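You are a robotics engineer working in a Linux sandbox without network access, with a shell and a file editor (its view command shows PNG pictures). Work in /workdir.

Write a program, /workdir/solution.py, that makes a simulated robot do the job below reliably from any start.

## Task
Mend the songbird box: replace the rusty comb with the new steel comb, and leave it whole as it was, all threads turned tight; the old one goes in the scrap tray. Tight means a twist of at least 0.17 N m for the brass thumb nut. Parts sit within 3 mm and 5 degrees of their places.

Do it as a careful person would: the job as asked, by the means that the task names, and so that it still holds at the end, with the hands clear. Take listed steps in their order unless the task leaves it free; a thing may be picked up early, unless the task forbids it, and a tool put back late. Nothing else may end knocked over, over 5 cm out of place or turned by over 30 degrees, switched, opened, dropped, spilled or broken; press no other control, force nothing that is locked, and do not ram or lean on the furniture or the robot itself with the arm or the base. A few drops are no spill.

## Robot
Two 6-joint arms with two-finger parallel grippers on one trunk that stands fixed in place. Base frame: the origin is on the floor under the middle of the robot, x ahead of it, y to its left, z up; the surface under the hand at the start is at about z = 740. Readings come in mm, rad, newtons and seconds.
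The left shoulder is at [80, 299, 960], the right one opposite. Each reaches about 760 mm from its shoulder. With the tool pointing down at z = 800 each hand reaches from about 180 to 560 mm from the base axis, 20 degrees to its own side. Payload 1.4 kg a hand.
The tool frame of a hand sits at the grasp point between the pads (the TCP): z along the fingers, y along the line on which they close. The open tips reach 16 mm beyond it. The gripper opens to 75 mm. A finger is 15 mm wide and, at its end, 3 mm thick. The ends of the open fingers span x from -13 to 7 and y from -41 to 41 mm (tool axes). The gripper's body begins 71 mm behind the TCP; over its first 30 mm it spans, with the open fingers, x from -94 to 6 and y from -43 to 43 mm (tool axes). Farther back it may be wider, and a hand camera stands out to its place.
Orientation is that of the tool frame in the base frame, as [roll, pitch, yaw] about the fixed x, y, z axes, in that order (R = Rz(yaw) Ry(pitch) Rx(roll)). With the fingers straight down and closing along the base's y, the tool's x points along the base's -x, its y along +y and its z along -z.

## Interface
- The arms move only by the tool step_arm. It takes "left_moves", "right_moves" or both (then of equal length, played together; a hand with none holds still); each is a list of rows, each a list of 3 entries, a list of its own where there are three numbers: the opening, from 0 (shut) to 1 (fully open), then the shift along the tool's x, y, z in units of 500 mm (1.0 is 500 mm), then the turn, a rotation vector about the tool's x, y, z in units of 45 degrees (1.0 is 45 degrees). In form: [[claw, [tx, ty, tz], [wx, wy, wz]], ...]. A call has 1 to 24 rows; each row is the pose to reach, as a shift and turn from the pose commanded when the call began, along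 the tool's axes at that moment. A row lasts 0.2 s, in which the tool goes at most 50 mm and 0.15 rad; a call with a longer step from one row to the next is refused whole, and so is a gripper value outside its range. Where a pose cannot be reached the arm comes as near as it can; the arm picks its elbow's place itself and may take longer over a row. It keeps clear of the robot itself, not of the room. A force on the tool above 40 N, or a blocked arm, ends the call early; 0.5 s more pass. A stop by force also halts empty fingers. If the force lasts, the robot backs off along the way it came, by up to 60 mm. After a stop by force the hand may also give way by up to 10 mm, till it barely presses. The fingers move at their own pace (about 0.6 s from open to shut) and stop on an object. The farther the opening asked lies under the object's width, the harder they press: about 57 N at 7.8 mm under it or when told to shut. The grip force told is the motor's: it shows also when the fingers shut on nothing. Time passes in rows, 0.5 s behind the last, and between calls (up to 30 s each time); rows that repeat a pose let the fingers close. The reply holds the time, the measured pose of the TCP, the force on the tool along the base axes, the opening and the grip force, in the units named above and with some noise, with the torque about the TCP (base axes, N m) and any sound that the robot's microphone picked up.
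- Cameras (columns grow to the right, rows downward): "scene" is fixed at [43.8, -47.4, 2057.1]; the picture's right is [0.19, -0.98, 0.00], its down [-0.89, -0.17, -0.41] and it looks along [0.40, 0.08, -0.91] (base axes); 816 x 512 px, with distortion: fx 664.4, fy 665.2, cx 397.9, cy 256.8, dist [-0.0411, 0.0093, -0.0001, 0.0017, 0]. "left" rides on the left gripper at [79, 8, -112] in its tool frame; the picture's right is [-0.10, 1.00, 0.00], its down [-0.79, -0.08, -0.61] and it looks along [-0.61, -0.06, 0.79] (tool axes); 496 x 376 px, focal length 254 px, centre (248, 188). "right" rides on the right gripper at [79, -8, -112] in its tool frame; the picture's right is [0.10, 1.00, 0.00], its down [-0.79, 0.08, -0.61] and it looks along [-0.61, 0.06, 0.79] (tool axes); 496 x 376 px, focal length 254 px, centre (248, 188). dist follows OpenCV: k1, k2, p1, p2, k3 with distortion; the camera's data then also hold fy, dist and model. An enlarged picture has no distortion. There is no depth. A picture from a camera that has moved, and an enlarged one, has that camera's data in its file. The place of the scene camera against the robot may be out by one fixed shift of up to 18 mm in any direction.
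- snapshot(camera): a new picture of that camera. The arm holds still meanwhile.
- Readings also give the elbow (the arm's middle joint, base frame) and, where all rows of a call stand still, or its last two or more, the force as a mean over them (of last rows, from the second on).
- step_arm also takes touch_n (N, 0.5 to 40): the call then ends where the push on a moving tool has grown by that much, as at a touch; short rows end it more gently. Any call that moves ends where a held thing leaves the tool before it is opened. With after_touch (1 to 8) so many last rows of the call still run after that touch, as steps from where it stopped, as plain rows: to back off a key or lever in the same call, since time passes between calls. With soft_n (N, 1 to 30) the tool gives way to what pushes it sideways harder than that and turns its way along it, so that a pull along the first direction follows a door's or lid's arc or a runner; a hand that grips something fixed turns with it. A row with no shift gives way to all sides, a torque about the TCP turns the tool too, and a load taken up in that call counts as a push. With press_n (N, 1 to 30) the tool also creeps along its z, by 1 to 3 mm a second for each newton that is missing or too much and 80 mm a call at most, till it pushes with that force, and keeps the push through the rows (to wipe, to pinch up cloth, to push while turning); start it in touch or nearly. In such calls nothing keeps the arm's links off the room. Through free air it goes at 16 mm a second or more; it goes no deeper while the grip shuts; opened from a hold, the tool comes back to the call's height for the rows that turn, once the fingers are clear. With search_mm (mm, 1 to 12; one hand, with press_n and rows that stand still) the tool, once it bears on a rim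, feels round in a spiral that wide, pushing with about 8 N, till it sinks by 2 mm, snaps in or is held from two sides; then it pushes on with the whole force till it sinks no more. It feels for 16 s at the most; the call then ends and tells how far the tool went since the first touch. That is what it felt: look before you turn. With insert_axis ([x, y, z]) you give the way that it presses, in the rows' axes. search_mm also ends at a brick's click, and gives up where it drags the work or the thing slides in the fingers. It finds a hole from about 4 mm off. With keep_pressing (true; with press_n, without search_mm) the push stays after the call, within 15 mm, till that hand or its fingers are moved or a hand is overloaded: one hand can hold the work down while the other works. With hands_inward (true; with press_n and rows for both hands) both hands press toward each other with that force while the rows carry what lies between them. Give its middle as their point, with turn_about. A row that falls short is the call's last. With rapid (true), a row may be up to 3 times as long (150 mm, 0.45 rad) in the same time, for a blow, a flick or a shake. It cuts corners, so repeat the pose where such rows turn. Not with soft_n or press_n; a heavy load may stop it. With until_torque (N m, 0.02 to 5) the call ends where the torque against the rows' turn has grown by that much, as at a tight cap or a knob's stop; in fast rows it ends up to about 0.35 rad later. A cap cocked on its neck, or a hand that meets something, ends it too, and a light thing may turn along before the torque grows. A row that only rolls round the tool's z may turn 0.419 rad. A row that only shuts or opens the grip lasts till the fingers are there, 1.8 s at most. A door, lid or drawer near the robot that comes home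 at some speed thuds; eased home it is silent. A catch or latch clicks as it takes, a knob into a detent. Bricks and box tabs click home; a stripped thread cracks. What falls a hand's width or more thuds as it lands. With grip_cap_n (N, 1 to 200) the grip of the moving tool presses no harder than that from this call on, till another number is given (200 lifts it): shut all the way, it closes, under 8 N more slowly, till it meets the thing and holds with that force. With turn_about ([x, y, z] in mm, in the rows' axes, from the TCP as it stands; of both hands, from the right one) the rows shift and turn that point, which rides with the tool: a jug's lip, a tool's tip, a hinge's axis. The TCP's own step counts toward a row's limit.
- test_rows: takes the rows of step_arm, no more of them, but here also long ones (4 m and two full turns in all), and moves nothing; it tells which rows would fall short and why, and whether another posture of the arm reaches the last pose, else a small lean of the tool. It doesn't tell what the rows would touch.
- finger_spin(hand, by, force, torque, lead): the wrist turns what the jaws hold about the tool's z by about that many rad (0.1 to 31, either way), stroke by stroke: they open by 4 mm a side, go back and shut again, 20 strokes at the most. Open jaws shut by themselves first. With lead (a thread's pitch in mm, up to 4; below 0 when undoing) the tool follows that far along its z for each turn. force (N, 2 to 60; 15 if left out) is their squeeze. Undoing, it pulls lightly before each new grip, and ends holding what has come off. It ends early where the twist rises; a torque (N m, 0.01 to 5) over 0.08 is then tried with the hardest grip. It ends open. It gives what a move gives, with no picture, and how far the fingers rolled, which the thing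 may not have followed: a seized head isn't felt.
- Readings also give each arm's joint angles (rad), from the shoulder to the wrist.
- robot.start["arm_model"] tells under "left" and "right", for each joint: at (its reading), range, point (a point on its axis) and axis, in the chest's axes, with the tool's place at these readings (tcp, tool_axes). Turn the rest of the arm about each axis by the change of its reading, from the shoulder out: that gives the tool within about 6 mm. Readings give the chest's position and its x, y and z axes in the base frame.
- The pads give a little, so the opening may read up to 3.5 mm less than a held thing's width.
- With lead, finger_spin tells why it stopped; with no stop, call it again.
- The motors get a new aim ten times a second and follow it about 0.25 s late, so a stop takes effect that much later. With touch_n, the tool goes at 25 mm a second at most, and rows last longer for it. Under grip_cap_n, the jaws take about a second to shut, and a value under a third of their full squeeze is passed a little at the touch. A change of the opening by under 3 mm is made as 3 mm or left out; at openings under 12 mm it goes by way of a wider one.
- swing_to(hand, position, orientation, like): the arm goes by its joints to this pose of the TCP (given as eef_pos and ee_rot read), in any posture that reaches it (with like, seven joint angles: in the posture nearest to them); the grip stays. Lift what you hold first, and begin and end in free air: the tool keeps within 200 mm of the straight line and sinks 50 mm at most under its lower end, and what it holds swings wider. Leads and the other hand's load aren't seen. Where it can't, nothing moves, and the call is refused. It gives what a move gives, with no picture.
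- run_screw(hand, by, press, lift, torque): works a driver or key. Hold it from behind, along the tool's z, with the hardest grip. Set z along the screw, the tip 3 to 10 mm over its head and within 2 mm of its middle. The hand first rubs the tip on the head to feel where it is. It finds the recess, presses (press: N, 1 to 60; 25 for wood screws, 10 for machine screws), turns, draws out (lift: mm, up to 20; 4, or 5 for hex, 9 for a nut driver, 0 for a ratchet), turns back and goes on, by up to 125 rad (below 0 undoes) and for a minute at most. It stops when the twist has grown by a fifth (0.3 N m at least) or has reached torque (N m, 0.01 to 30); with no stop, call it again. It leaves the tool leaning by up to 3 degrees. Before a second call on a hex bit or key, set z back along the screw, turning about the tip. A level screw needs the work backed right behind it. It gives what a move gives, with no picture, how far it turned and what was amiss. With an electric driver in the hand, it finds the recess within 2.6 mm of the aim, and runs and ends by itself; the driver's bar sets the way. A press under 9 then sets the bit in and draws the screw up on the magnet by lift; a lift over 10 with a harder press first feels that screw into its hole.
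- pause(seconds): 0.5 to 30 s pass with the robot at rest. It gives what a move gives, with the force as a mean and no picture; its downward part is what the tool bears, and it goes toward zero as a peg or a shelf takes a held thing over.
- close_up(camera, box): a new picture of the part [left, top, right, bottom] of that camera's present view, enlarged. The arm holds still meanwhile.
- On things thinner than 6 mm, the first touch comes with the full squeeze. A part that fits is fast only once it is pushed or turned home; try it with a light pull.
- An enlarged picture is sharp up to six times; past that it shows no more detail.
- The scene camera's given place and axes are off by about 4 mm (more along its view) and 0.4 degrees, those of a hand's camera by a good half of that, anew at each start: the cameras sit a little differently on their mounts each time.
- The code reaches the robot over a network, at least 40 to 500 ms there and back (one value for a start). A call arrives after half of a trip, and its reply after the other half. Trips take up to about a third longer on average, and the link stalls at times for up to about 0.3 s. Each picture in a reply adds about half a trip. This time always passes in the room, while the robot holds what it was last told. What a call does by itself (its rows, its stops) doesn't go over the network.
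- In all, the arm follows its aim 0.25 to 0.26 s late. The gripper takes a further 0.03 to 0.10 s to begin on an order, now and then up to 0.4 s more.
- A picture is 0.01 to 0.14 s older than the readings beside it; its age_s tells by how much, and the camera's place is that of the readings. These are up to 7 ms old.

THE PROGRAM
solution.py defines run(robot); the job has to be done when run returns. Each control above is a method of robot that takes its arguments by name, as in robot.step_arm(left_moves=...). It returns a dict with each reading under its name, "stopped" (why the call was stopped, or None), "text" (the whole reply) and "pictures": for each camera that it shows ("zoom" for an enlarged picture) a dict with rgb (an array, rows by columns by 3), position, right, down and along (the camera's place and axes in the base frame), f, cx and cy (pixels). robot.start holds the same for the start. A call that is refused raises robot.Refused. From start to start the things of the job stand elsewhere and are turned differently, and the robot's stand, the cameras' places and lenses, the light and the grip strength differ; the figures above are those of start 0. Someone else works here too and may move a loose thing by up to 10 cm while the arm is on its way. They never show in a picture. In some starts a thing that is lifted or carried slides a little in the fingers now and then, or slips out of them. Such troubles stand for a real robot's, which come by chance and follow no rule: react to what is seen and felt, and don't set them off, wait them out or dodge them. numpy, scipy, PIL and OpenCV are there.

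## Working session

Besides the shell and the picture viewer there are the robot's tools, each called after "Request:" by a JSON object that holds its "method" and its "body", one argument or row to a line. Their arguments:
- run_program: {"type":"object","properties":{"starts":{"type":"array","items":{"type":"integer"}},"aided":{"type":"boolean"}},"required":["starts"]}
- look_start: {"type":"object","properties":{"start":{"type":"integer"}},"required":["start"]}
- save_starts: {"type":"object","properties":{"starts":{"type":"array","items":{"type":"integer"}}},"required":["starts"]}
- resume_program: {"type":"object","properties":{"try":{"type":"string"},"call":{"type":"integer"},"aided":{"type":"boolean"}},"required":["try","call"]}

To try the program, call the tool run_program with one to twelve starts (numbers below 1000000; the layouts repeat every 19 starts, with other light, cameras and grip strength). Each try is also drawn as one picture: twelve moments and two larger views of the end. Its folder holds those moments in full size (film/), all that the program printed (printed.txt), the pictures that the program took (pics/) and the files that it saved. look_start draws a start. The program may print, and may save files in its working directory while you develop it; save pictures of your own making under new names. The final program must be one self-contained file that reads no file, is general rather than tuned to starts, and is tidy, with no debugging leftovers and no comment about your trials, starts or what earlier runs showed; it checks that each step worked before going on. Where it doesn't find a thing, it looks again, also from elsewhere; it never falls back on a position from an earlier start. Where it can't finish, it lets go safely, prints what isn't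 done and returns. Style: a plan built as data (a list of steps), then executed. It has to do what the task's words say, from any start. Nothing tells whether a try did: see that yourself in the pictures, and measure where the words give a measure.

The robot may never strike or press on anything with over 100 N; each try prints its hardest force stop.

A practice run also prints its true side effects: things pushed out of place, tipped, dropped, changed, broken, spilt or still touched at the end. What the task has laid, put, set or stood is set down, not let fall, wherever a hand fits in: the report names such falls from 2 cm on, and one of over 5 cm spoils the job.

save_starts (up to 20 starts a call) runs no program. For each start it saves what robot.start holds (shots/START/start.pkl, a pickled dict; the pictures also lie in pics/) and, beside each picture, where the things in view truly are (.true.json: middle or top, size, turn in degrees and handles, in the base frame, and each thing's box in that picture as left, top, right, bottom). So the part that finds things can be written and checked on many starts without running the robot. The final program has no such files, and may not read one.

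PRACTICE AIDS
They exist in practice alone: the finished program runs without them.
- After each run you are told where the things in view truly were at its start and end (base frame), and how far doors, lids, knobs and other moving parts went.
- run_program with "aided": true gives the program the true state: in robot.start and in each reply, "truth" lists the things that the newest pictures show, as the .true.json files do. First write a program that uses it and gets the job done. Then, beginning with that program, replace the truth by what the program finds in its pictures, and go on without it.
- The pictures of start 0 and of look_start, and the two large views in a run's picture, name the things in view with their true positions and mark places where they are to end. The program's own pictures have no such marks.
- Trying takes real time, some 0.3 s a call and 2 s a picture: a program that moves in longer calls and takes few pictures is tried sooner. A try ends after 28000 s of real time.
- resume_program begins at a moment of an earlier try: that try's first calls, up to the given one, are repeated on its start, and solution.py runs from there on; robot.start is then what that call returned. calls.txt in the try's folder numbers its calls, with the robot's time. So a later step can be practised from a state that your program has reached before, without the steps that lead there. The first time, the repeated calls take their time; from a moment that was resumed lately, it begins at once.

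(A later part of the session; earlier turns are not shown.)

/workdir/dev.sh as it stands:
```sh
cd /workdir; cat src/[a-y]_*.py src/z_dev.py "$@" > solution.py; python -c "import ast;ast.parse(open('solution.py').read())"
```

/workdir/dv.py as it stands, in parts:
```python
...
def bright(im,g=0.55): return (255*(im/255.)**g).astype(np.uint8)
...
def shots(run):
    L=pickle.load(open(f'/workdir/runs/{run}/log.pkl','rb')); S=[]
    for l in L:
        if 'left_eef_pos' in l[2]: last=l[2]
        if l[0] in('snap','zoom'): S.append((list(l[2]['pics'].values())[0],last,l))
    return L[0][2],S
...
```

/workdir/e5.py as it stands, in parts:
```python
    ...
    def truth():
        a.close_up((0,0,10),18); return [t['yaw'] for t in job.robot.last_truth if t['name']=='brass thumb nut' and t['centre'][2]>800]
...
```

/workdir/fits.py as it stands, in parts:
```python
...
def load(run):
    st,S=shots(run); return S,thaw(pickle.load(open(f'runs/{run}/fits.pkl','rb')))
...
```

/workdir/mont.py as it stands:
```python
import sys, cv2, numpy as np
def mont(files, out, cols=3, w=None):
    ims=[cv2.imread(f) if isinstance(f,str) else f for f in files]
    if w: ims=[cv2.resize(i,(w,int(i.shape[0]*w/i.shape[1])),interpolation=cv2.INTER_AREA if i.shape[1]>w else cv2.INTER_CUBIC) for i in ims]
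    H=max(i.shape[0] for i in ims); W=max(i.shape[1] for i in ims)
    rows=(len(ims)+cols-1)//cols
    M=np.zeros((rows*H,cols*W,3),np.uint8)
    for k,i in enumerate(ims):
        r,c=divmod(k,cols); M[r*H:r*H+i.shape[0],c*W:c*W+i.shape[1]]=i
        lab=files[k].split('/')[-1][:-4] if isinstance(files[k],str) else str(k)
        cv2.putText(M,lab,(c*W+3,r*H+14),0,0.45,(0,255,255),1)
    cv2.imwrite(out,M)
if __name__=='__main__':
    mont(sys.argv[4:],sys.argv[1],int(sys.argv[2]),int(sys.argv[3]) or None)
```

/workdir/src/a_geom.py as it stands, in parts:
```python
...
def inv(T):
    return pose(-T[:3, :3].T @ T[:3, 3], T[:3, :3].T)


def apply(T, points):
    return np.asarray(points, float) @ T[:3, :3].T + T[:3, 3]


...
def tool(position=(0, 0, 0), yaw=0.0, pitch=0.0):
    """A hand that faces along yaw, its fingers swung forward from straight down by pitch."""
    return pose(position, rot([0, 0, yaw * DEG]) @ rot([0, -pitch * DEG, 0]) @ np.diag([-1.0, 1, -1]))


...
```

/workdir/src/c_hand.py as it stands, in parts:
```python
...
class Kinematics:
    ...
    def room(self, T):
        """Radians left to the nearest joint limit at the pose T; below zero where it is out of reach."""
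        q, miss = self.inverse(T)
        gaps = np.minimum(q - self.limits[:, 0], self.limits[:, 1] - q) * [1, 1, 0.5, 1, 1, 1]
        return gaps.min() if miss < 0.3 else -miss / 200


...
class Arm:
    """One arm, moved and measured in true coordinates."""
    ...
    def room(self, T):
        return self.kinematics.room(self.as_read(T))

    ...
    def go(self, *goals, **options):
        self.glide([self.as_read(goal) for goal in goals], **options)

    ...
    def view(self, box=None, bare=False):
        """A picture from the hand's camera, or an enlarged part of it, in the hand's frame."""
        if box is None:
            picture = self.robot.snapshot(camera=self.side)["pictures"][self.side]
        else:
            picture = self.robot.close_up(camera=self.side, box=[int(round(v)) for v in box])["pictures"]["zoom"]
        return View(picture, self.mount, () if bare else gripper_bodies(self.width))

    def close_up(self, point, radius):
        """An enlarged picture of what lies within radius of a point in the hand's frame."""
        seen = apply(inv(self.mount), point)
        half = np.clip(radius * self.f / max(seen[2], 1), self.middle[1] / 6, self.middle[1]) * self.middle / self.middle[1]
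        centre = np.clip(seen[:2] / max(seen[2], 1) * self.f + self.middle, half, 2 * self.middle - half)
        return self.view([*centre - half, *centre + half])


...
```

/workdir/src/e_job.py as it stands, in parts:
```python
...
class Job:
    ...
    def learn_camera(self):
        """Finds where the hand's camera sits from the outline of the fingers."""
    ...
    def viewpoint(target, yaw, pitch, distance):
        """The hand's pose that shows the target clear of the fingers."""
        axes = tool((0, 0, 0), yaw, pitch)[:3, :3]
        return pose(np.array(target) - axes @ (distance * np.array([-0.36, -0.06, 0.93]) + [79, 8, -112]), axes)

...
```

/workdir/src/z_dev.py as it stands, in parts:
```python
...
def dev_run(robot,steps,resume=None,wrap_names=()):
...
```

View /workdir/runs/017_start0/film.png

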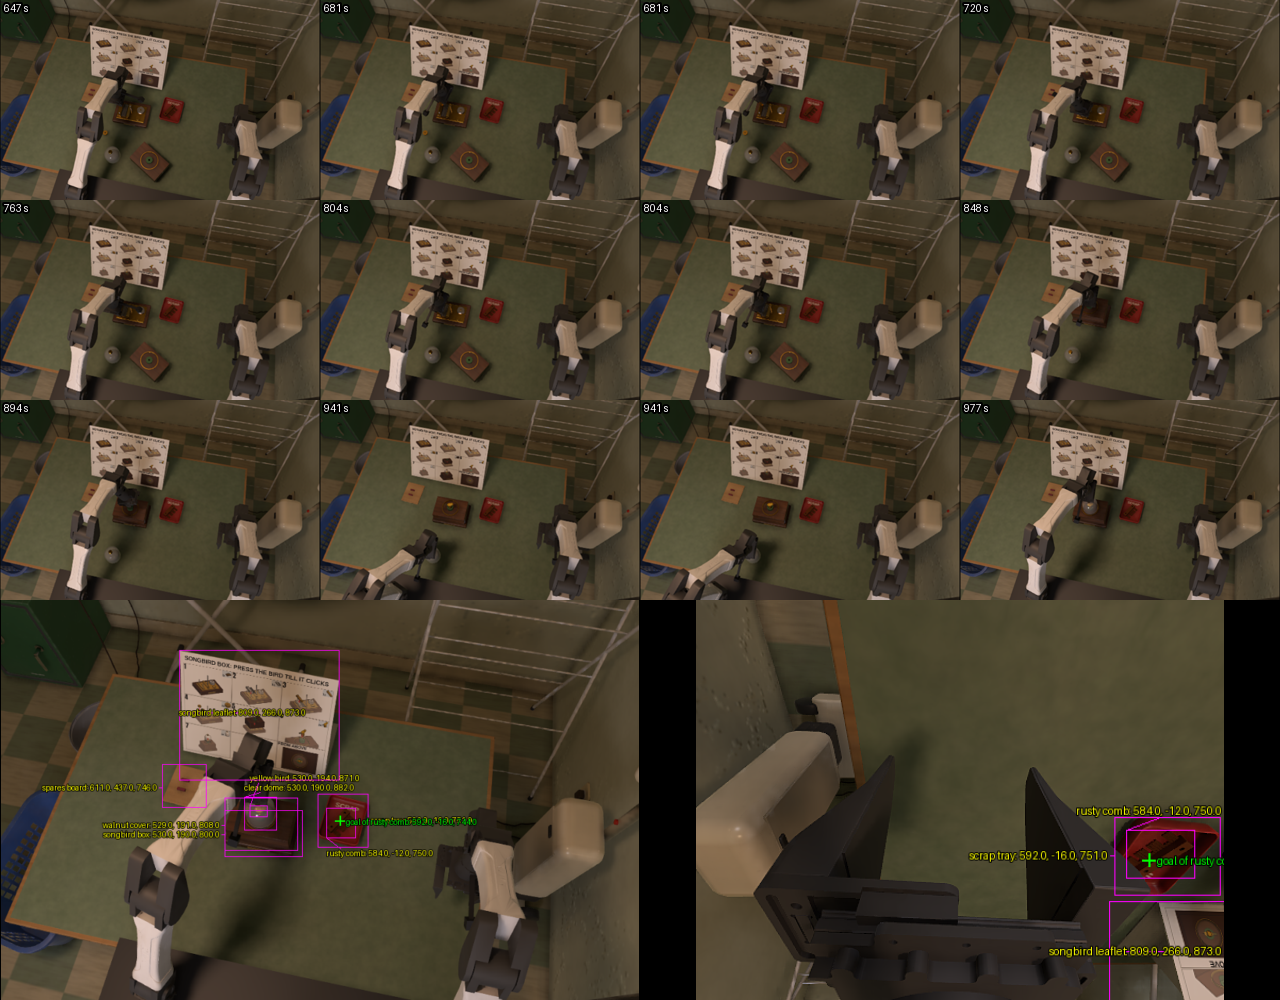

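```bash
cd /workdir; cat > t1.py <<'E'
from dv import *
st=pickle.load(open('shots/0/start.pkl','rb'))
K=Kinematics(st['arm_model']['left'],np.array(st['chest position']))
print(K.limits)
for pitch in (5,15,25):
  for z in (1000,1050,1100,1150):
    print(pitch,z,[round(K.room(tool((x,y,z),0,pitch)),2) for x in (280,340,400) for y in (60,240,420)])
for n in range(19):
    f=glob.glob(f'shots/{n}/pics/*scene*.true.json')[0]; t=json.load(open(f)); t=t if isinstance(t,list) else t['things']
    print(n,[(x['name'][:8],x['centre'] if 'centre' in x else x.get('top'),x.get('yaw')) for x in t if x['name'] in('spares board','steel comb','songbird leaflet')])
E
python t1.py
```

```text
[[-2.55  2.99]
 [-1.51  2.03]
 [ 0.25  3.02]
 [-1.51  1.51]
 [ 0.06  3.08]
 [-2.03  2.03]]
5 1000 [np.float64(0.12), np.float64(0.18), np.float64(0.18), np.float64(0.05), np.float64(0.17), np.float64(0.16), np.float64(-0.04), np.float64(0.11), np.float64(0.08)]
5 1050 [np.float64(-0.06), np.float64(-0.02), np.float64(-0.02), np.float64(-0.1), np.float64(-0.03), np.float64(-0.04), np.float64(-0.16), np.float64(-0.07), np.float64(-0.09)]
5 1100 [np.float64(-0.2), np.float64(-0.18), np.float64(-0.18), np.float64(-0.23), np.float64(-0.18), np.float64(-0.19), np.float64(-0.28), np.float64(-0.21), np.float64(-0.22)]
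5 1150 [np.float64(-0.35), np.float64(-0.35), np.float64(-0.34), np.float64(-0.37), np.float64(-0.33), np.float64(-0.34), np.float64(-0.41), np.float64(-0.35), np.float64(-0.36)]
15 1000 [np.float64(0.26), np.float64(0.32), np.float64(0.32), np.float64(0.24), np.float64(0.35), np.float64(0.34), np.float64(0.16), np.float64(0.33), np.float64(0.3)]
15 1050 [np.float64(0.05), np.float64(0.13), np.float64(0.12), np.float64(0.01), np.float64(0.15), np.float64(0.13), np.float64(-0.04), np.float64(0.12), np.float64(0.09)]
15 1100 [np.float64(-0.11), np.float64(-0.06), np.float64(-0.07), np.float64(-0.13), np.float64(-0.05), np.float64(-0.06), np.float64(-0.17), np.float64(-0.07), np.float64(-0.09)]
15 1150 [np.float64(-0.25), np.float64(-0.22), np.float64(-0.22), np.float64(-0.26), np.float64(-0.2), np.float64(-0.21), np.float64(-0.3), np.float64(-0.21), np.float64(-0.23)]
25 1000 [np.float64(0.39), np.float64(0.46), np.float64(0.45), np.float64(0.42), np.float64(0.53), np.float64(0.52), np.float64(0.4), np.float64(0.55), np.float64(0.53)]
25 1050 [np.float64(0.19), np.float64(0.27), np.float64(0.26), np.float64(0.21), np.float64(0.34), np.float64(0.32), np.float64(0.17), np.float64(0.35), np.float64(0.32)]
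25 1100 [np.float64(-0.02), np.float64(0.08), np.float64(0.06), np.float64(-0.02), np.float64(0.13), np.float64(0.11), np.float64(-0.05), np.float64(0.13), np.float64(0.09)]
25 1150 [np.float64(-0.16), np.float64(-0.09), np.float64(-0.1), np.float64(-0.15), np.float64(-0.06), np.float64(-0.08), np.float64(-0.18), np.float64(-0.07), np.float64(-0.09)]
0 [('steel co', [621.0, 390.0, 752.0], -130.0)]
1 [('steel co', [655.0, 306.0, 746.0], 74.0)]
2 [('steel co', [617.0, 384.0, 754.0], -50.0)]
3 [('steel co', [631.0, 363.0, 752.0], 15.0)]
4 [('steel co', [519.0, 401.0, 752.0], 47.0), ('spares b', [553.0, 435.0, 746.0], -61.0)]
5 [('steel co', [610.0, 407.0, 752.0], -10.0), ('spares b', [572.0, 435.0, 746.0], -102.0)]
6 [('steel co', [581.0, 341.0, 752.0], 143.0), ('spares b', [617.0, 374.0, 746.0], -98.0)]
7 [('steel co', [611.0, 379.0, 752.0], -68.0)]
8 [('steel co', [635.0, 339.0, 750.0], -130.0), ('spares b', [601.0, 400.0, 746.0], -77.0)]
9 [('steel co', [636.0, 504.0, 752.0], 59.0), ('spares b', [587.0, 465.0, 746.0], -114.0)]
10 [('steel co', [597.0, 347.0, 756.0], 83.0), ('spares b', [617.0, 362.0, 746.0], -95.0)]
11 [('steel co', [642.0, 402.0, 758.0], 101.0)]
12 [('steel co', [583.0, 485.0, 752.0], 157.0), ('spares b', [527.0, 449.0, 746.0], -104.0)]
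13 [('steel co', [576.0, 364.0, 756.0], -18.0), ('spares b', [615.0, 370.0, 746.0], -98.0)]
14 [('steel co', [595.0, 500.0, 752.0], -114.0)]
15 [('steel co', [579.0, 433.0, 756.0], 45.0)]
16 [('steel co', [531.0, 407.0, 757.0], -36.0), ('spares b', [569.0, 423.0, 746.0], -99.0)]
17 [('steel co', [682.0, 463.0, 749.0], 78.0), ('spares b', [586.0, 442.0, 746.0], -55.0)]
18 [('steel co', [592.0, 410.0, 758.0], 157.0)]
```

```bash
cd /workdir && cat > e6.py <<'E'
def begin(job):
    a=job.arm; r=Arm(job.robot,'right'); r.go(tool((280,-330,1000)))
    a.go(tool((300,400,1000)),tool((300,420,900),50)); job.learn_camera(); a.opening=0; a.go(tool((300,400,1000)))
    for y in (420,240,40):
        a.go(tool((320,y,1030),0,25)); a.view()
    t=job.robot.truth['steel comb']['centre']
    for yaw,p,d in ((0,25,260),(35,25,200)):
        a.go(tool((350,400,1000),0,20),job.viewpoint(t,yaw,p,d)); a.view(); a.close_up(apply(inv(a.T),t),75)
    t=job.robot.truth['scrap tray']['centre']
    a.go(tool((350,300,1030),0,20),tool((350,100,1030),-20,20),job.viewpoint(t,-35,28,270)); a.view()
    pickle.dump(job.robot.truth,open('truth.pkl','wb'))
def run(robot): dev_run(robot,[(begin,)])
E
sh dev.sh e6.py
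```

```text
(no output)
```

Request:
{"method": "run_program", "body": {
  "starts": [21,27,29,30,32,33,34,35,36,37,22,28],
  "aided": true
}}

```text
start 21: the program ran to its end; ended at 27 s after 18 calls; force stops 0; side effects: none; picture: runs/018_start21/film.png
truly, at the start (base frame, mm): songbird box middle [530.0, 140.0, 800.0], turned -90.0 degrees; steel comb middle [617.0, 384.0, 754.0], turned -50.0 degrees; walnut cover middle [530.0, 140.0, 808.0], turned -90.0 degrees; clear dome middle [530.0, 140.0, 882.0], turned -90.0 degrees; yellow bird middle [530.0, 144.0, 871.0], turned -90.0 degrees; scrap tray top [602.0, -69.0, 744.0], turned -101.0 degrees; scrap tray middle [602.0, -69.0, 751.0], turned -101.0 degrees
truly, at the end (base frame, mm): songbird box middle [530.0, 140.0, 800.0], turned -90.0 degrees; steel comb middle [617.0, 384.0, 754.0], turned -50.0 degrees; walnut cover middle [530.0, 140.0, 808.0], turned -90.0 degrees; clear dome middle [530.0, 140.0, 882.0], turned -90.0 degrees; yellow bird middle [530.0, 144.0, 871.0], turned -90.0 degrees; scrap tray top [602.0, -69.0, 744.0], turned -101.0 degrees; spares board middle [584.0, 354.0, 746.0], turned -128.0 degrees; songbird leaflet middle [821.0, 106.0, 873.0], turned -86.0 degrees
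Traceback (most recent call last):
  File "solution.py", line 1309, in dev_run
    f(job,*args)
    ~^^^^^^^^^^^
  File "solution.py", line 1323, in begin
    t=job.robot.truth['scrap tray']['centre']
      ~~~~~~~~~~~~~~~~~~~~~~~~~~~~~^^^^^^^^^^
KeyError: 'centre'

start 27: the program ran to its end; ended at 38 s after 21 calls; force stops 0; side effects: none; picture: runs/018_start27/film.png
truly, at the start (base frame, mm): songbird box middle [530.0, 140.0, 800.0], turned -90.0 degrees; steel comb middle [635.0, 339.0, 750.0], turned -130.0 degrees; walnut cover middle [530.0, 140.0, 808.0], turned -90.0 degrees; clear dome middle [530.0, 140.0, 882.0], turned -90.0 degrees; yellow bird middle [530.0, 144.0, 871.0], turned -90.0 degrees; scrap tray top [605.0, -65.0, 744.0], turned -96.0 degrees; spares board middle [601.0, 400.0, 746.0], turned -77.0 degrees; scrap tray middle [605.0, -65.0, 751.0], turned -96.0 degrees
truly, at the end (base frame, mm): songbird box middle [530.0, 140.0, 800.0], turned -90.0 degrees; steel comb middle [635.0, 339.0, 750.0], turned -130.0 degrees; walnut cover middle [530.0, 140.0, 808.0], turned -90.0 degrees; clear dome middle [530.0, 140.0, 882.0], turned -90.0 degrees; yellow bird middle [530.0, 144.0, 871.0], turned -90.0 degrees; scrap tray top [605.0, -65.0, 744.0], turned -96.0 degrees; scrap tray middle [605.0, -65.0, 751.0], turned -96.0 degrees; songbird leaflet middle [804.0, 160.0, 873.0], turned -91.0 degrees; spares board middle [601.0, 400.0, 746.0], turned -77.0 degrees

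start 29: the program ran to its end; ended at 43 s after 21 calls; force stops 0; side effects: none; picture: runs/018_start29/film.png
truly, at the start (base frame, mm): songbird box middle [530.0, 140.0, 800.0], turned -90.0 degrees; steel comb middle [597.0, 347.0, 756.0], turned 83.0 degrees; walnut cover middle [530.0, 140.0, 808.0], turned -90.0 degrees; clear dome middle [530.0, 140.0, 882.0], turned -90.0 degrees; yellow bird middle [530.0, 144.0, 871.0], turned -90.0 degrees; scrap tray top [601.0, -75.0, 744.0], turned -95.0 degrees; scrap tray middle [601.0, -75.0, 751.0], turned -95.0 degrees; spares board middle [617.0, 362.0, 746.0], turned -95.0 degrees
truly, at the end (base frame, mm): songbird box middle [530.0, 140.0, 800.0], turned -90.0 degrees; steel comb middle [597.0, 347.0, 756.0], turned 83.0 degrees; walnut cover middle [530.0, 140.0, 808.0], turned -90.0 degrees; clear dome middle [530.0, 140.0, 882.0], turned -90.0 degrees; yellow bird middle [530.0, 144.0, 871.0], turned -90.0 degrees; scrap tray top [601.0, -75.0, 744.0], turned -95.0 degrees; scrap tray middle [601.0, -75.0, 751.0], turned -95.0 degrees; songbird leaflet middle [808.0, 110.0, 873.0], turned -93.0 degrees; spares board middle [617.0, 362.0, 746.0], turned -95.0 degrees

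start 30: the program ran to its end; ended at 33 s after 21 calls; force stops 0; side effects: none; picture: runs/018_start30/film.png
truly, at the start (base frame, mm): songbird box middle [530.0, 190.0, 800.0], turned -90.0 degrees; steel comb middle [642.0, 402.0, 758.0], turned 101.0 degrees; walnut cover middle [530.0, 190.0, 808.0], turned -90.0 degrees; clear dome middle [530.0, 190.0, 882.0], turned -90.0 degrees; yellow bird middle [530.0, 194.0, 871.0], turned -90.0 degrees; scrap tray top [593.0, -24.0, 744.0], turned -99.0 degrees; scrap tray middle [593.0, -24.0, 751.0], turned -99.0 degrees
truly, at the end (base frame, mm): songbird box middle [530.0, 190.0, 800.0], turned -90.0 degrees; steel comb middle [642.0, 402.0, 758.0], turned 101.0 degrees; walnut cover middle [530.0, 190.0, 808.0], turned -90.0 degrees; clear dome middle [530.0, 190.0, 882.0], turned -90.0 degrees; yellow bird middle [530.0, 194.0, 871.0], turned -90.0 degrees; scrap tray top [593.0, -24.0, 744.0], turned -99.0 degrees; scrap tray middle [593.0, -24.0, 751.0], turned -99.0 degrees; songbird leaflet middle [825.0, 92.0, 873.0], turned -93.0 degrees; spares board middle [632.0, 410.0, 746.0], turned -93.0 degrees

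start 32: the program ran to its end; ended at 34 s after 21 calls; force stops 0; side effects: none; picture: runs/018_start32/film.png
truly, at the start (base frame, mm): songbird box middle [530.0, 140.0, 800.0], turned -90.0 degrees; steel comb middle [576.0, 364.0, 756.0], turned -18.0 degrees; walnut cover middle [530.0, 140.0, 808.0], turned -90.0 degrees; clear dome middle [530.0, 140.0, 882.0], turned -90.0 degrees; yellow bird middle [530.0, 144.0, 871.0], turned -90.0 degrees; scrap tray top [605.0, -73.0, 744.0], turned -76.0 degrees; scrap tray middle [605.0, -73.0, 751.0], turned -76.0 degrees
truly, at the end (base frame, mm): songbird box middle [530.0, 140.0, 800.0], turned -90.0 degrees; steel comb middle [576.0, 364.0, 756.0], turned -18.0 degrees; walnut cover middle [530.0, 140.0, 808.0], turned -90.0 degrees; clear dome middle [530.0, 140.0, 882.0], turned -90.0 degrees; yellow bird middle [530.0, 144.0, 871.0], turned -90.0 degrees; scrap tray top [605.0, -73.0, 744.0], turned -76.0 degrees; scrap tray middle [605.0, -73.0, 751.0], turned -76.0 degrees; songbird leaflet middle [809.0, 242.0, 873.0], turned -90.0 degrees; spares board middle [615.0, 370.0, 746.0], turned -98.0 degrees

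start 33: the program ran to its end; ended at 27 s after 18 calls; force stops 0; side effects: none; picture: runs/018_start33/film.png
truly, at the start (base frame, mm): songbird box middle [530.0, 190.0, 800.0], turned -90.0 degrees; steel comb middle [595.0, 500.0, 752.0], turned -114.0 degrees; walnut cover middle [530.0, 190.0, 808.0], turned -90.0 degrees; clear dome middle [530.0, 190.0, 882.0], turned -90.0 degrees; yellow bird middle [530.0, 194.0, 871.0], turned -90.0 degrees; scrap tray top [607.0, 1.0, 744.0], turned -90.0 degrees; scrap tray middle [607.0, 1.0, 751.0], turned -90.0 degrees
truly, at the end (base frame, mm): songbird box middle [530.0, 190.0, 800.0], turned -90.0 degrees; steel comb middle [595.0, 500.0, 752.0], turned -114.0 degrees; walnut cover middle [530.0, 190.0, 808.0], turned -90.0 degrees; clear dome middle [530.0, 190.0, 882.0], turned -90.0 degrees; yellow bird middle [530.0, 194.0, 871.0], turned -90.0 degrees; scrap tray top [607.0, 1.0, 744.0], turned -90.0 degrees; spares board middle [615.0, 448.0, 746.0], turned -76.0 degrees; songbird leaflet middle [810.0, 193.0, 873.0], turned -93.0 degrees
Traceback (most recent call last):
  File "solution.py", line 1309, in dev_run
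    f(job,*args)
    ~^^^^^^^^^^^
  File "solution.py", line 1323, in begin
    t=job.robot.truth['scrap tray']['centre']
      ~~~~~~~~~~~~~~~~~~~~~~~~~~~~~^^^^^^^^^^
KeyError: 'centre'

start 34: the program ran to its end; ended at 36 s after 21 calls; force stops 0; side effects: none; picture: runs/018_start34/film.png
truly, at the start (base frame, mm): songbird box middle [530.0, 190.0, 800.0], turned -90.0 degrees; steel comb middle [579.0, 433.0, 756.0], turned 45.0 degrees; walnut cover middle [530.0, 190.0, 808.0], turned -90.0 degrees; clear dome middle [530.0, 190.0, 882.0], turned -90.0 degrees; yellow bird middle [530.0, 194.0, 871.0], turned -90.0 degrees; scrap tray top [622.0, 15.0, 744.0], turned -93.0 degrees; scrap tray middle [622.0, 15.0, 751.0], turned -93.0 degrees
truly, at the end (base frame, mm): songbird box middle [530.0, 190.0, 800.0], turned -90.0 degrees; steel comb middle [579.0, 433.0, 756.0], turned 45.0 degrees; walnut cover middle [530.0, 190.0, 808.0], turned -90.0 degrees; clear dome middle [530.0, 190.0, 882.0], turned -90.0 degrees; yellow bird middle [530.0, 194.0, 871.0], turned -90.0 degrees; scrap tray top [622.0, 15.0, 744.0], turned -93.0 degrees; scrap tray middle [622.0, 15.0, 751.0], turned -93.0 degrees; songbird leaflet middle [822.0, 182.0, 873.0], turned -92.0 degrees; spares board middle [609.0, 444.0, 746.0], turned -77.0 degrees

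start 35: the program ran to its end; ended at 31 s after 21 calls; force stops 0; side effects: none; picture: runs/018_start35/film.png
truly, at the start (base frame, mm): songbird box middle [480.0, 190.0, 800.0], turned -90.0 degrees; steel comb middle [531.0, 407.0, 757.0], turned -36.0 degrees; walnut cover middle [480.0, 190.0, 808.0], turned -90.0 degrees; clear dome middle [480.0, 190.0, 882.0], turned -90.0 degrees; yellow bird middle [480.0, 194.0, 871.0], turned -90.0 degrees; scrap tray top [546.0, -18.0, 744.0], turned -80.0 degrees; scrap tray middle [546.0, -18.0, 751.0], turned -80.0 degrees; spares board middle [569.0, 423.0, 746.0], turned -99.0 degrees
truly, at the end (base frame, mm): songbird box middle [480.0, 190.0, 800.0], turned -90.0 degrees; steel comb middle [531.0, 407.0, 757.0], turned -36.0 degrees; walnut cover middle [480.0, 190.0, 808.0], turned -90.0 degrees; clear dome middle [480.0, 190.0, 882.0], turned -90.0 degrees; yellow bird middle [480.0, 194.0, 871.0], turned -90.0 degrees; scrap tray top [546.0, -18.0, 744.0], turned -80.0 degrees; scrap tray middle [546.0, -18.0, 751.0], turned -80.0 degrees; songbird leaflet middle [764.0, 177.0, 873.0], turned -85.0 degrees; spares board middle [569.0, 423.0, 746.0], turned -99.0 degrees

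start 36: the program ran to its end; ended at 28 s after 20 calls; force stops 0; side effects: none; picture: runs/018_start36/film.png
truly, at the start (base frame, mm): songbird box middle [530.0, 190.0, 800.0], turned -90.0 degrees; steel comb middle [682.0, 463.0, 749.0], turned 78.0 degrees; walnut cover middle [530.0, 190.0, 808.0], turned -90.0 degrees; clear dome middle [530.0, 190.0, 882.0], turned -90.0 degrees; yellow bird middle [530.0, 194.0, 871.0], turned -90.0 degrees; scrap tray top [608.0, -25.0, 744.0], turned -90.0 degrees; scrap tray middle [608.0, -25.0, 751.0], turned -90.0 degrees; spares board middle [586.0, 442.0, 746.0], turned -55.0 degrees
truly, at the end (base frame, mm): songbird box middle [530.0, 190.0, 800.0], turned -90.0 degrees; steel comb middle [682.0, 463.0, 749.0], turned 78.0 degrees; walnut cover middle [530.0, 190.0, 808.0], turned -90.0 degrees; clear dome middle [530.0, 190.0, 882.0], turned -90.0 degrees; yellow bird middle [530.0, 194.0, 871.0], turned -90.0 degrees; scrap tray top [608.0, -25.0, 744.0], turned -90.0 degrees; spares board middle [586.0, 442.0, 746.0], turned -55.0 degrees; songbird leaflet middle [822.0, 184.0, 873.0], turned -92.0 degrees
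Traceback (most recent call last):
  File "solution.py", line 1309, in dev_run
    f(job,*args)
    ~^^^^^^^^^^^
  File "solution.py", line 1323, in begin
    t=job.robot.truth['scrap tray']['centre']
      ~~~~~~~~~~~~~~~~~~~~~~~~~~~~~^^^^^^^^^^
KeyError: 'centre'

start 37: the program ran to its end; ended at 34 s after 21 calls; force stops 0; side effects: none; picture: runs/018_start37/film.png
truly, at the start (base frame, mm): songbird box middle [530.0, 190.0, 800.0], turned -90.0 degrees; steel comb middle [592.0, 410.0, 758.0], turned 157.0 degrees; walnut cover middle [530.0, 190.0, 808.0], turned -90.0 degrees; clear dome middle [530.0, 190.0, 882.0], turned -90.0 degrees; yellow bird middle [530.0, 194.0, 871.0], turned -90.0 degrees; scrap tray top [615.0, -23.0, 744.0], turned -87.0 degrees; scrap tray middle [615.0, -23.0, 751.0], turned -87.0 degrees
truly, at the end (base frame, mm): songbird box middle [530.0, 190.0, 800.0], turned -90.0 degrees; steel comb middle [592.0, 410.0, 758.0], turned 157.0 degrees; walnut cover middle [530.0, 190.0, 808.0], turned -90.0 degrees; clear dome middle [530.0, 190.0, 882.0], turned -90.0 degrees; scrap tray top [615.0, -23.0, 744.0], turned -87.0 degrees; scrap tray middle [615.0, -23.0, 751.0], turned -87.0 degrees; songbird leaflet middle [809.0, 69.0, 873.0], turned -93.0 degrees; spares board middle [625.0, 429.0, 746.0], turned -85.0 degrees

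start 22: the program ran to its end; ended at 36 s after 21 calls; force stops 0; side effects: none; picture: runs/018_start22/film.png
truly, at the start (base frame, mm): songbird box middle [530.0, 140.0, 800.0], turned -90.0 degrees; steel comb middle [631.0, 363.0, 752.0], turned 15.0 degrees; walnut cover middle [530.0, 140.0, 808.0], turned -90.0 degrees; clear dome middle [530.0, 140.0, 882.0], turned -90.0 degrees; yellow bird middle [530.0, 144.0, 871.0], turned -90.0 degrees; scrap tray top [604.0, -71.0, 744.0], turned -71.0 degrees; scrap tray middle [604.0, -71.0, 751.0], turned -71.0 degrees; spares board middle [571.0, 327.0, 746.0], turned -109.0 degrees
truly, at the end (base frame, mm): songbird box middle [530.0, 140.0, 800.0], turned -90.0 degrees; steel comb middle [631.0, 363.0, 752.0], turned 15.0 degrees; walnut cover middle [530.0, 140.0, 808.0], turned -90.0 degrees; clear dome middle [530.0, 140.0, 882.0], turned -90.0 degrees; yellow bird middle [530.0, 144.0, 871.0], turned -90.0 degrees; scrap tray top [604.0, -71.0, 744.0], turned -71.0 degrees; scrap tray middle [604.0, -71.0, 751.0], turned -71.0 degrees; songbird leaflet middle [812.0, 83.0, 873.0], turned -86.0 degrees; spares board middle [571.0, 327.0, 746.0], turned -109.0 degrees

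start 28: the program ran to its end; ended at 33 s after 21 calls; force stops 0; side effects: none; picture: runs/018_start28/film.png
truly, at the start (base frame, mm): songbird box middle [480.0, 240.0, 800.0], turned -90.0 degrees; steel comb middle [636.0, 504.0, 752.0], turned 59.0 degrees; walnut cover middle [480.0, 240.0, 808.0], turned -90.0 degrees; clear dome middle [480.0, 240.0, 882.0], turned -90.0 degrees; yellow bird middle [480.0, 244.0, 871.0], turned -90.0 degrees; scrap tray top [567.0, 57.0, 744.0], turned -102.0 degrees; spares board middle [587.0, 465.0, 746.0], turned -114.0 degrees; scrap tray middle [567.0, 57.0, 751.0], turned -102.0 degrees
truly, at the end (base frame, mm): songbird box middle [480.0, 240.0, 800.0], turned -90.0 degrees; steel comb middle [636.0, 504.0, 752.0], turned 59.0 degrees; walnut cover middle [480.0, 240.0, 808.0], turned -90.0 degrees; clear dome middle [480.0, 240.0, 882.0], turned -90.0 degrees; scrap tray top [567.0, 57.0, 744.0], turned -102.0 degrees; scrap tray middle [567.0, 57.0, 751.0], turned -102.0 degrees; songbird leaflet middle [776.0, 155.0, 873.0], turned -89.0 degrees; spares board middle [587.0, 465.0, 746.0], turned -114.0 degrees
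```

```bash
cd /workdir
for n in 21 27 29 30 32 33 34 35 36 37 22 28; do grep learn_camera runs/018_start$n/dbg.txt; done; grep -v "^#" runs/018_start36/dbg.txt | head; grep "^#" runs/018_start36/dbg.txt | cut -c1-260
cat > t2.py <<'E'
from dv import *
import sys
ims=[]
for n in (21,27,29,30,32,33,34,35,36,37,22,28):
    st,S=shots(f'018_start{n}')
    for i in eval(sys.argv[1]):
        if i<len(S):
            im=S[i][0]['rgb'][:,:,::-1].copy(); cv2.putText(im,f's{n} p{i}',(40,14),0,0.5,(255,255,255),1); ims.append(im)
mont(ims,'v/a.png',4,496)
E
python t2.py "[3]"
```

```text
  learn_camera None fit0 pic[0, 1] share=0.81 n=468 d=[-0.23 -0.01  0.65 -0.08 -0.11  0.  ]
  learn_camera None fit0 pic[0, 1] share=0.74 n=470 d=[-0.03  0.03  0.54 -0.22  0.08 -0.08]
  learn_camera None fit0 pic[0, 1] share=0.81 n=471 d=[-0.16 -0.02  0.76 -0.13  0.04 -0.03]
  learn_camera None fit0 pic[0, 1] share=0.77 n=472 d=[-0.19 -0.08  0.75 -0.03  0.04 -0.1 ]
  learn_camera None fit0 pic[0, 1] share=0.72 n=460 d=[-0.32 -0.02  1.04 -0.09 -0.07  0.02]
  learn_camera None fit0 pic[0, 1] share=0.76 n=465 d=[-0.33 -0.09  1.05 -0.05 -0.06 -0.07]
  learn_camera None fit0 pic[0, 1] share=0.72 n=466 d=[-1.21 -0.1   3.54 -0.19 -0.05 -0.02]
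  learn_camera None fit0 pic[0, 1] share=0.74 n=468 d=[ 0.23  0.22 -0.33 -0.24 -0.06 -0.03]
  learn_camera None fit0 pic[0, 1] share=0.84 n=457 d=[-0.37 -0.11  1.1   0.01  0.02 -0.04]
  learn_camera None fit0 pic[0, 1] share=0.65 n=475 d=[ 0.17  0.26 -0.15 -0.31 -0.11  0.03]
  learn_camera None fit0 pic[0, 1] share=0.73 n=467 d=[-0.31 -0.06  1.13 -0.15 -0.06 -0.09]
  learn_camera None fit0 pic[0, 1] share=0.74 n=470 d=[ 0.93  0.41 -1.76 -0.31  0.13  0.01]
== step 0 at call 0 real 0s: begin []
  learn_camera None fit0 pic[0, 1] share=0.84 n=457 d=[-0.37 -0.11  1.1   0.01  0.02 -0.04]
Traceback (most recent call last):
  File "solution.py", line 1309, in dev_run
    f(job,*args)
    ~^^^^^^^^^^^
  File "solution.py", line 1323, in begin
    t=job.robot.truth['scrap tray']['centre']
      ~~~~~~~~~~~~~~~~~~~~~~~~~~~~~^^^^^^^^^^
KeyError: 'centre'
#1 7r  t=2 p=[277.3, 280.1, 1018.2] F=[1.0, 0.1, 0.2] Tz=0.01 w=75.1 
#2 13r  t=5 p=[301.0, 418.9, 901.8] F=[0.5, -0.4, -0.1] Tz=-0.02 w=75.1 
#3 3r  t=7 p=[301.4, 419.0, 901.7] F=[0.5, 0.0, 0.6] Tz=-0.02 w=45.0 
#6 8r  t=9 p=[301.7, 401.1, 1001.0] F=[-2.0, 0.3, -1.8] Tz=0.05 w=0.0 
#7 5r  t=11 p=[320.0, 421.4, 1030.4] F=[0.9, -0.7, -1.9] Tz=0.09 w=0.0 
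#9 8r  t=13 p=[317.5, 240.6, 1028.4] F=[-0.7, 1.4, -1.2] Tz=-0.04 w=0.0 
#11 8r  t=15 p=[319.8, 40.5, 1031.9] F=[-0.8, 1.8, -0.7] Tz=0.03 w=0.0 
#13 24r  t=21 p=[611.4, 468.1, 854.7] F=[6.3, 4.0, -1.1] Tz=-0.02 w=0.0 
#14 1r  t=22 p=[611.4, 468.5, 854.0] F=[1.8, 0.9, -0.4] Tz=-0.02 w=0.0 
#17 24r  t=27 p=[636.2, 446.4, 835.5] F=[3.8, 0.9, -1.0] Tz=-0.05 w=0.0 
#18 1r  t=28 p=[636.1, 446.3, 835.0] F=[0.9, 0.6, -0.5] Tz=0.01 w=0.0 
```

View /workdir/v/a.png

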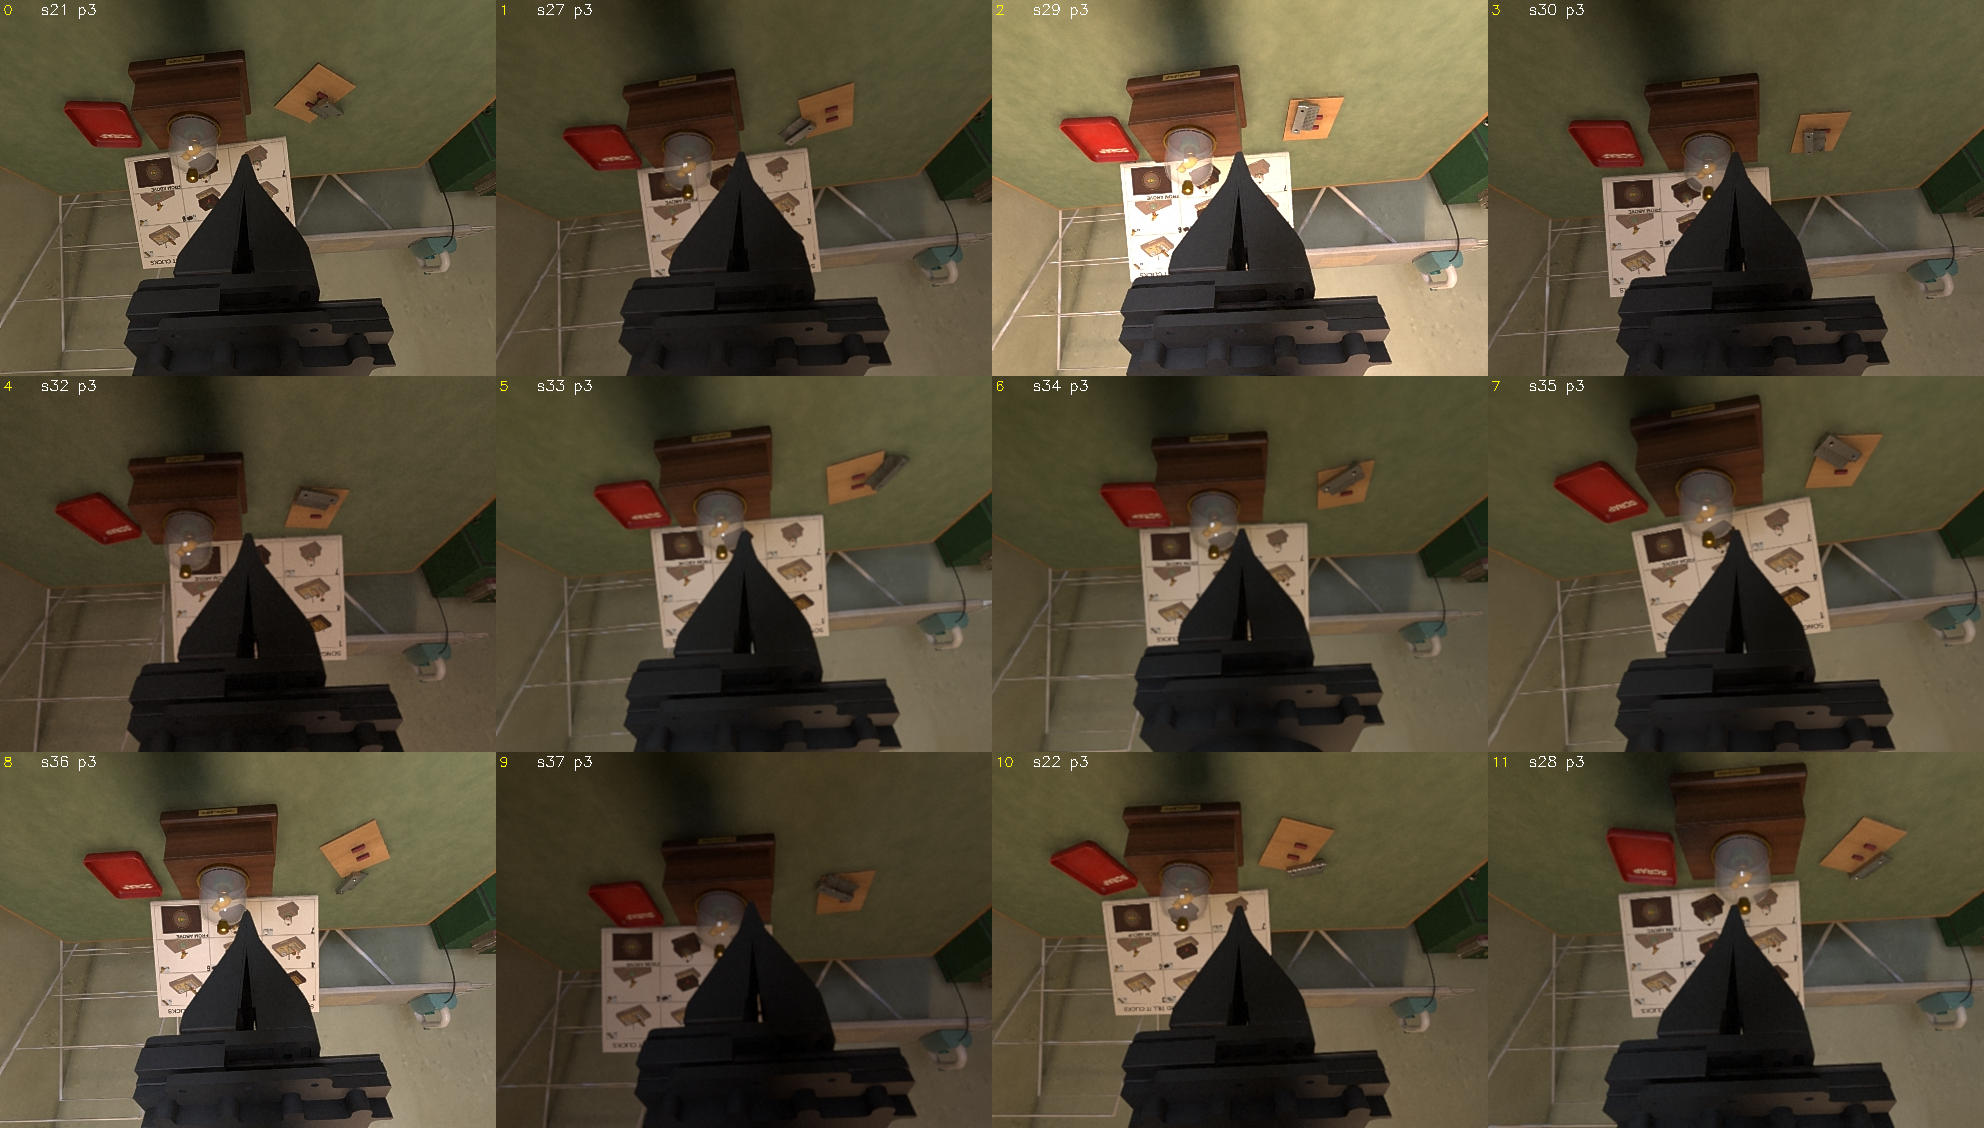

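```bash
cd /workdir && python t2.py "[6]"
```

```text
(no output)
```

View /workdir/v/a.png

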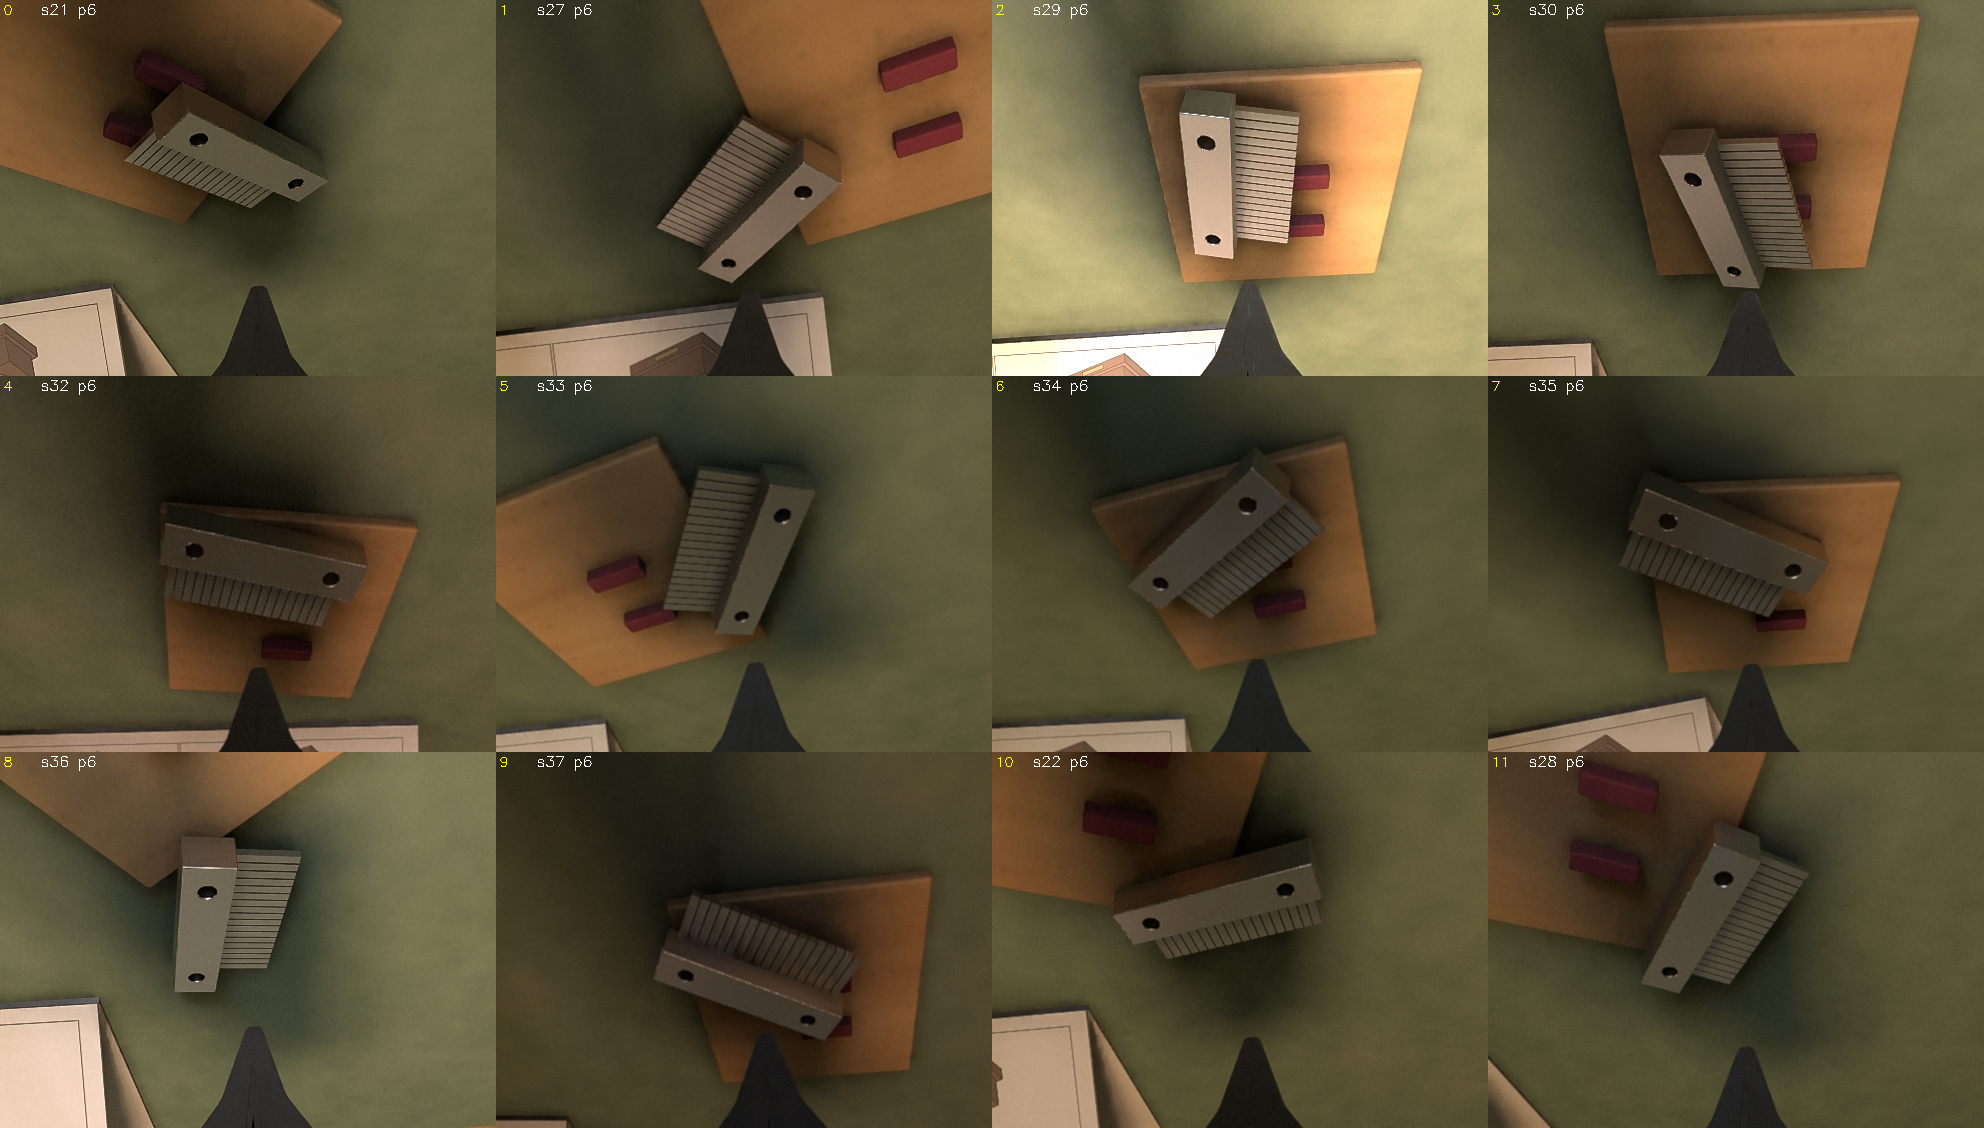

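```bash
cd /workdir && cat > t2.py <<'E'
from dv import *
import sys
ims=[]
for n in (27,29,30,32,34,35):
    st,S=shots(f'018_start{n}')
    im=bright(S[9][0]['rgb'][:,:,::-1],0.7)[20:200,120:380]; ims.append(cv2.resize(im,None,fx=2.5,fy=2.5,interpolation=cv2.INTER_CUBIC))
mont(ims,'v/a.png',3,650)
E
python t2.py; python - <<'E'
import pickle
t=pickle.load(open('/workdir/runs/018_start27/truth.pkl','rb'))
for k in('scrap tray','steel comb','spares board','songbird leaflet'): print(t[k])
E
```

```text
{'name': 'scrap tray', 'centre': [605.0, -65.0, 751.0], 'size': [110.0, 130.0, 22.0], 'yaw': -96.0, 'tilt': 0, 'foot_top_z': [740.0, 762.0]}
{'name': 'steel comb', 'centre': [635.0, 339.0, 750.0], 'size': [41.0, 78.0, 13.0], 'yaw': -130.0, 'tilt': 7, 'foot_top_z': [739.0, 762.0]}
{'name': 'spares board', 'centre': [601.0, 400.0, 746.0], 'size': [100.0, 120.0, 13.0], 'yaw': -77.0, 'tilt': 0, 'foot_top_z': [740.0, 753.0]}
{'name': 'songbird leaflet', 'centre': [804.0, 160.0, 873.0], 'size': [420.0, 193.0, 265.0], 'yaw': -91.0, 'tilt': 0, 'foot_top_z': [740.0, 1005.0]}
```

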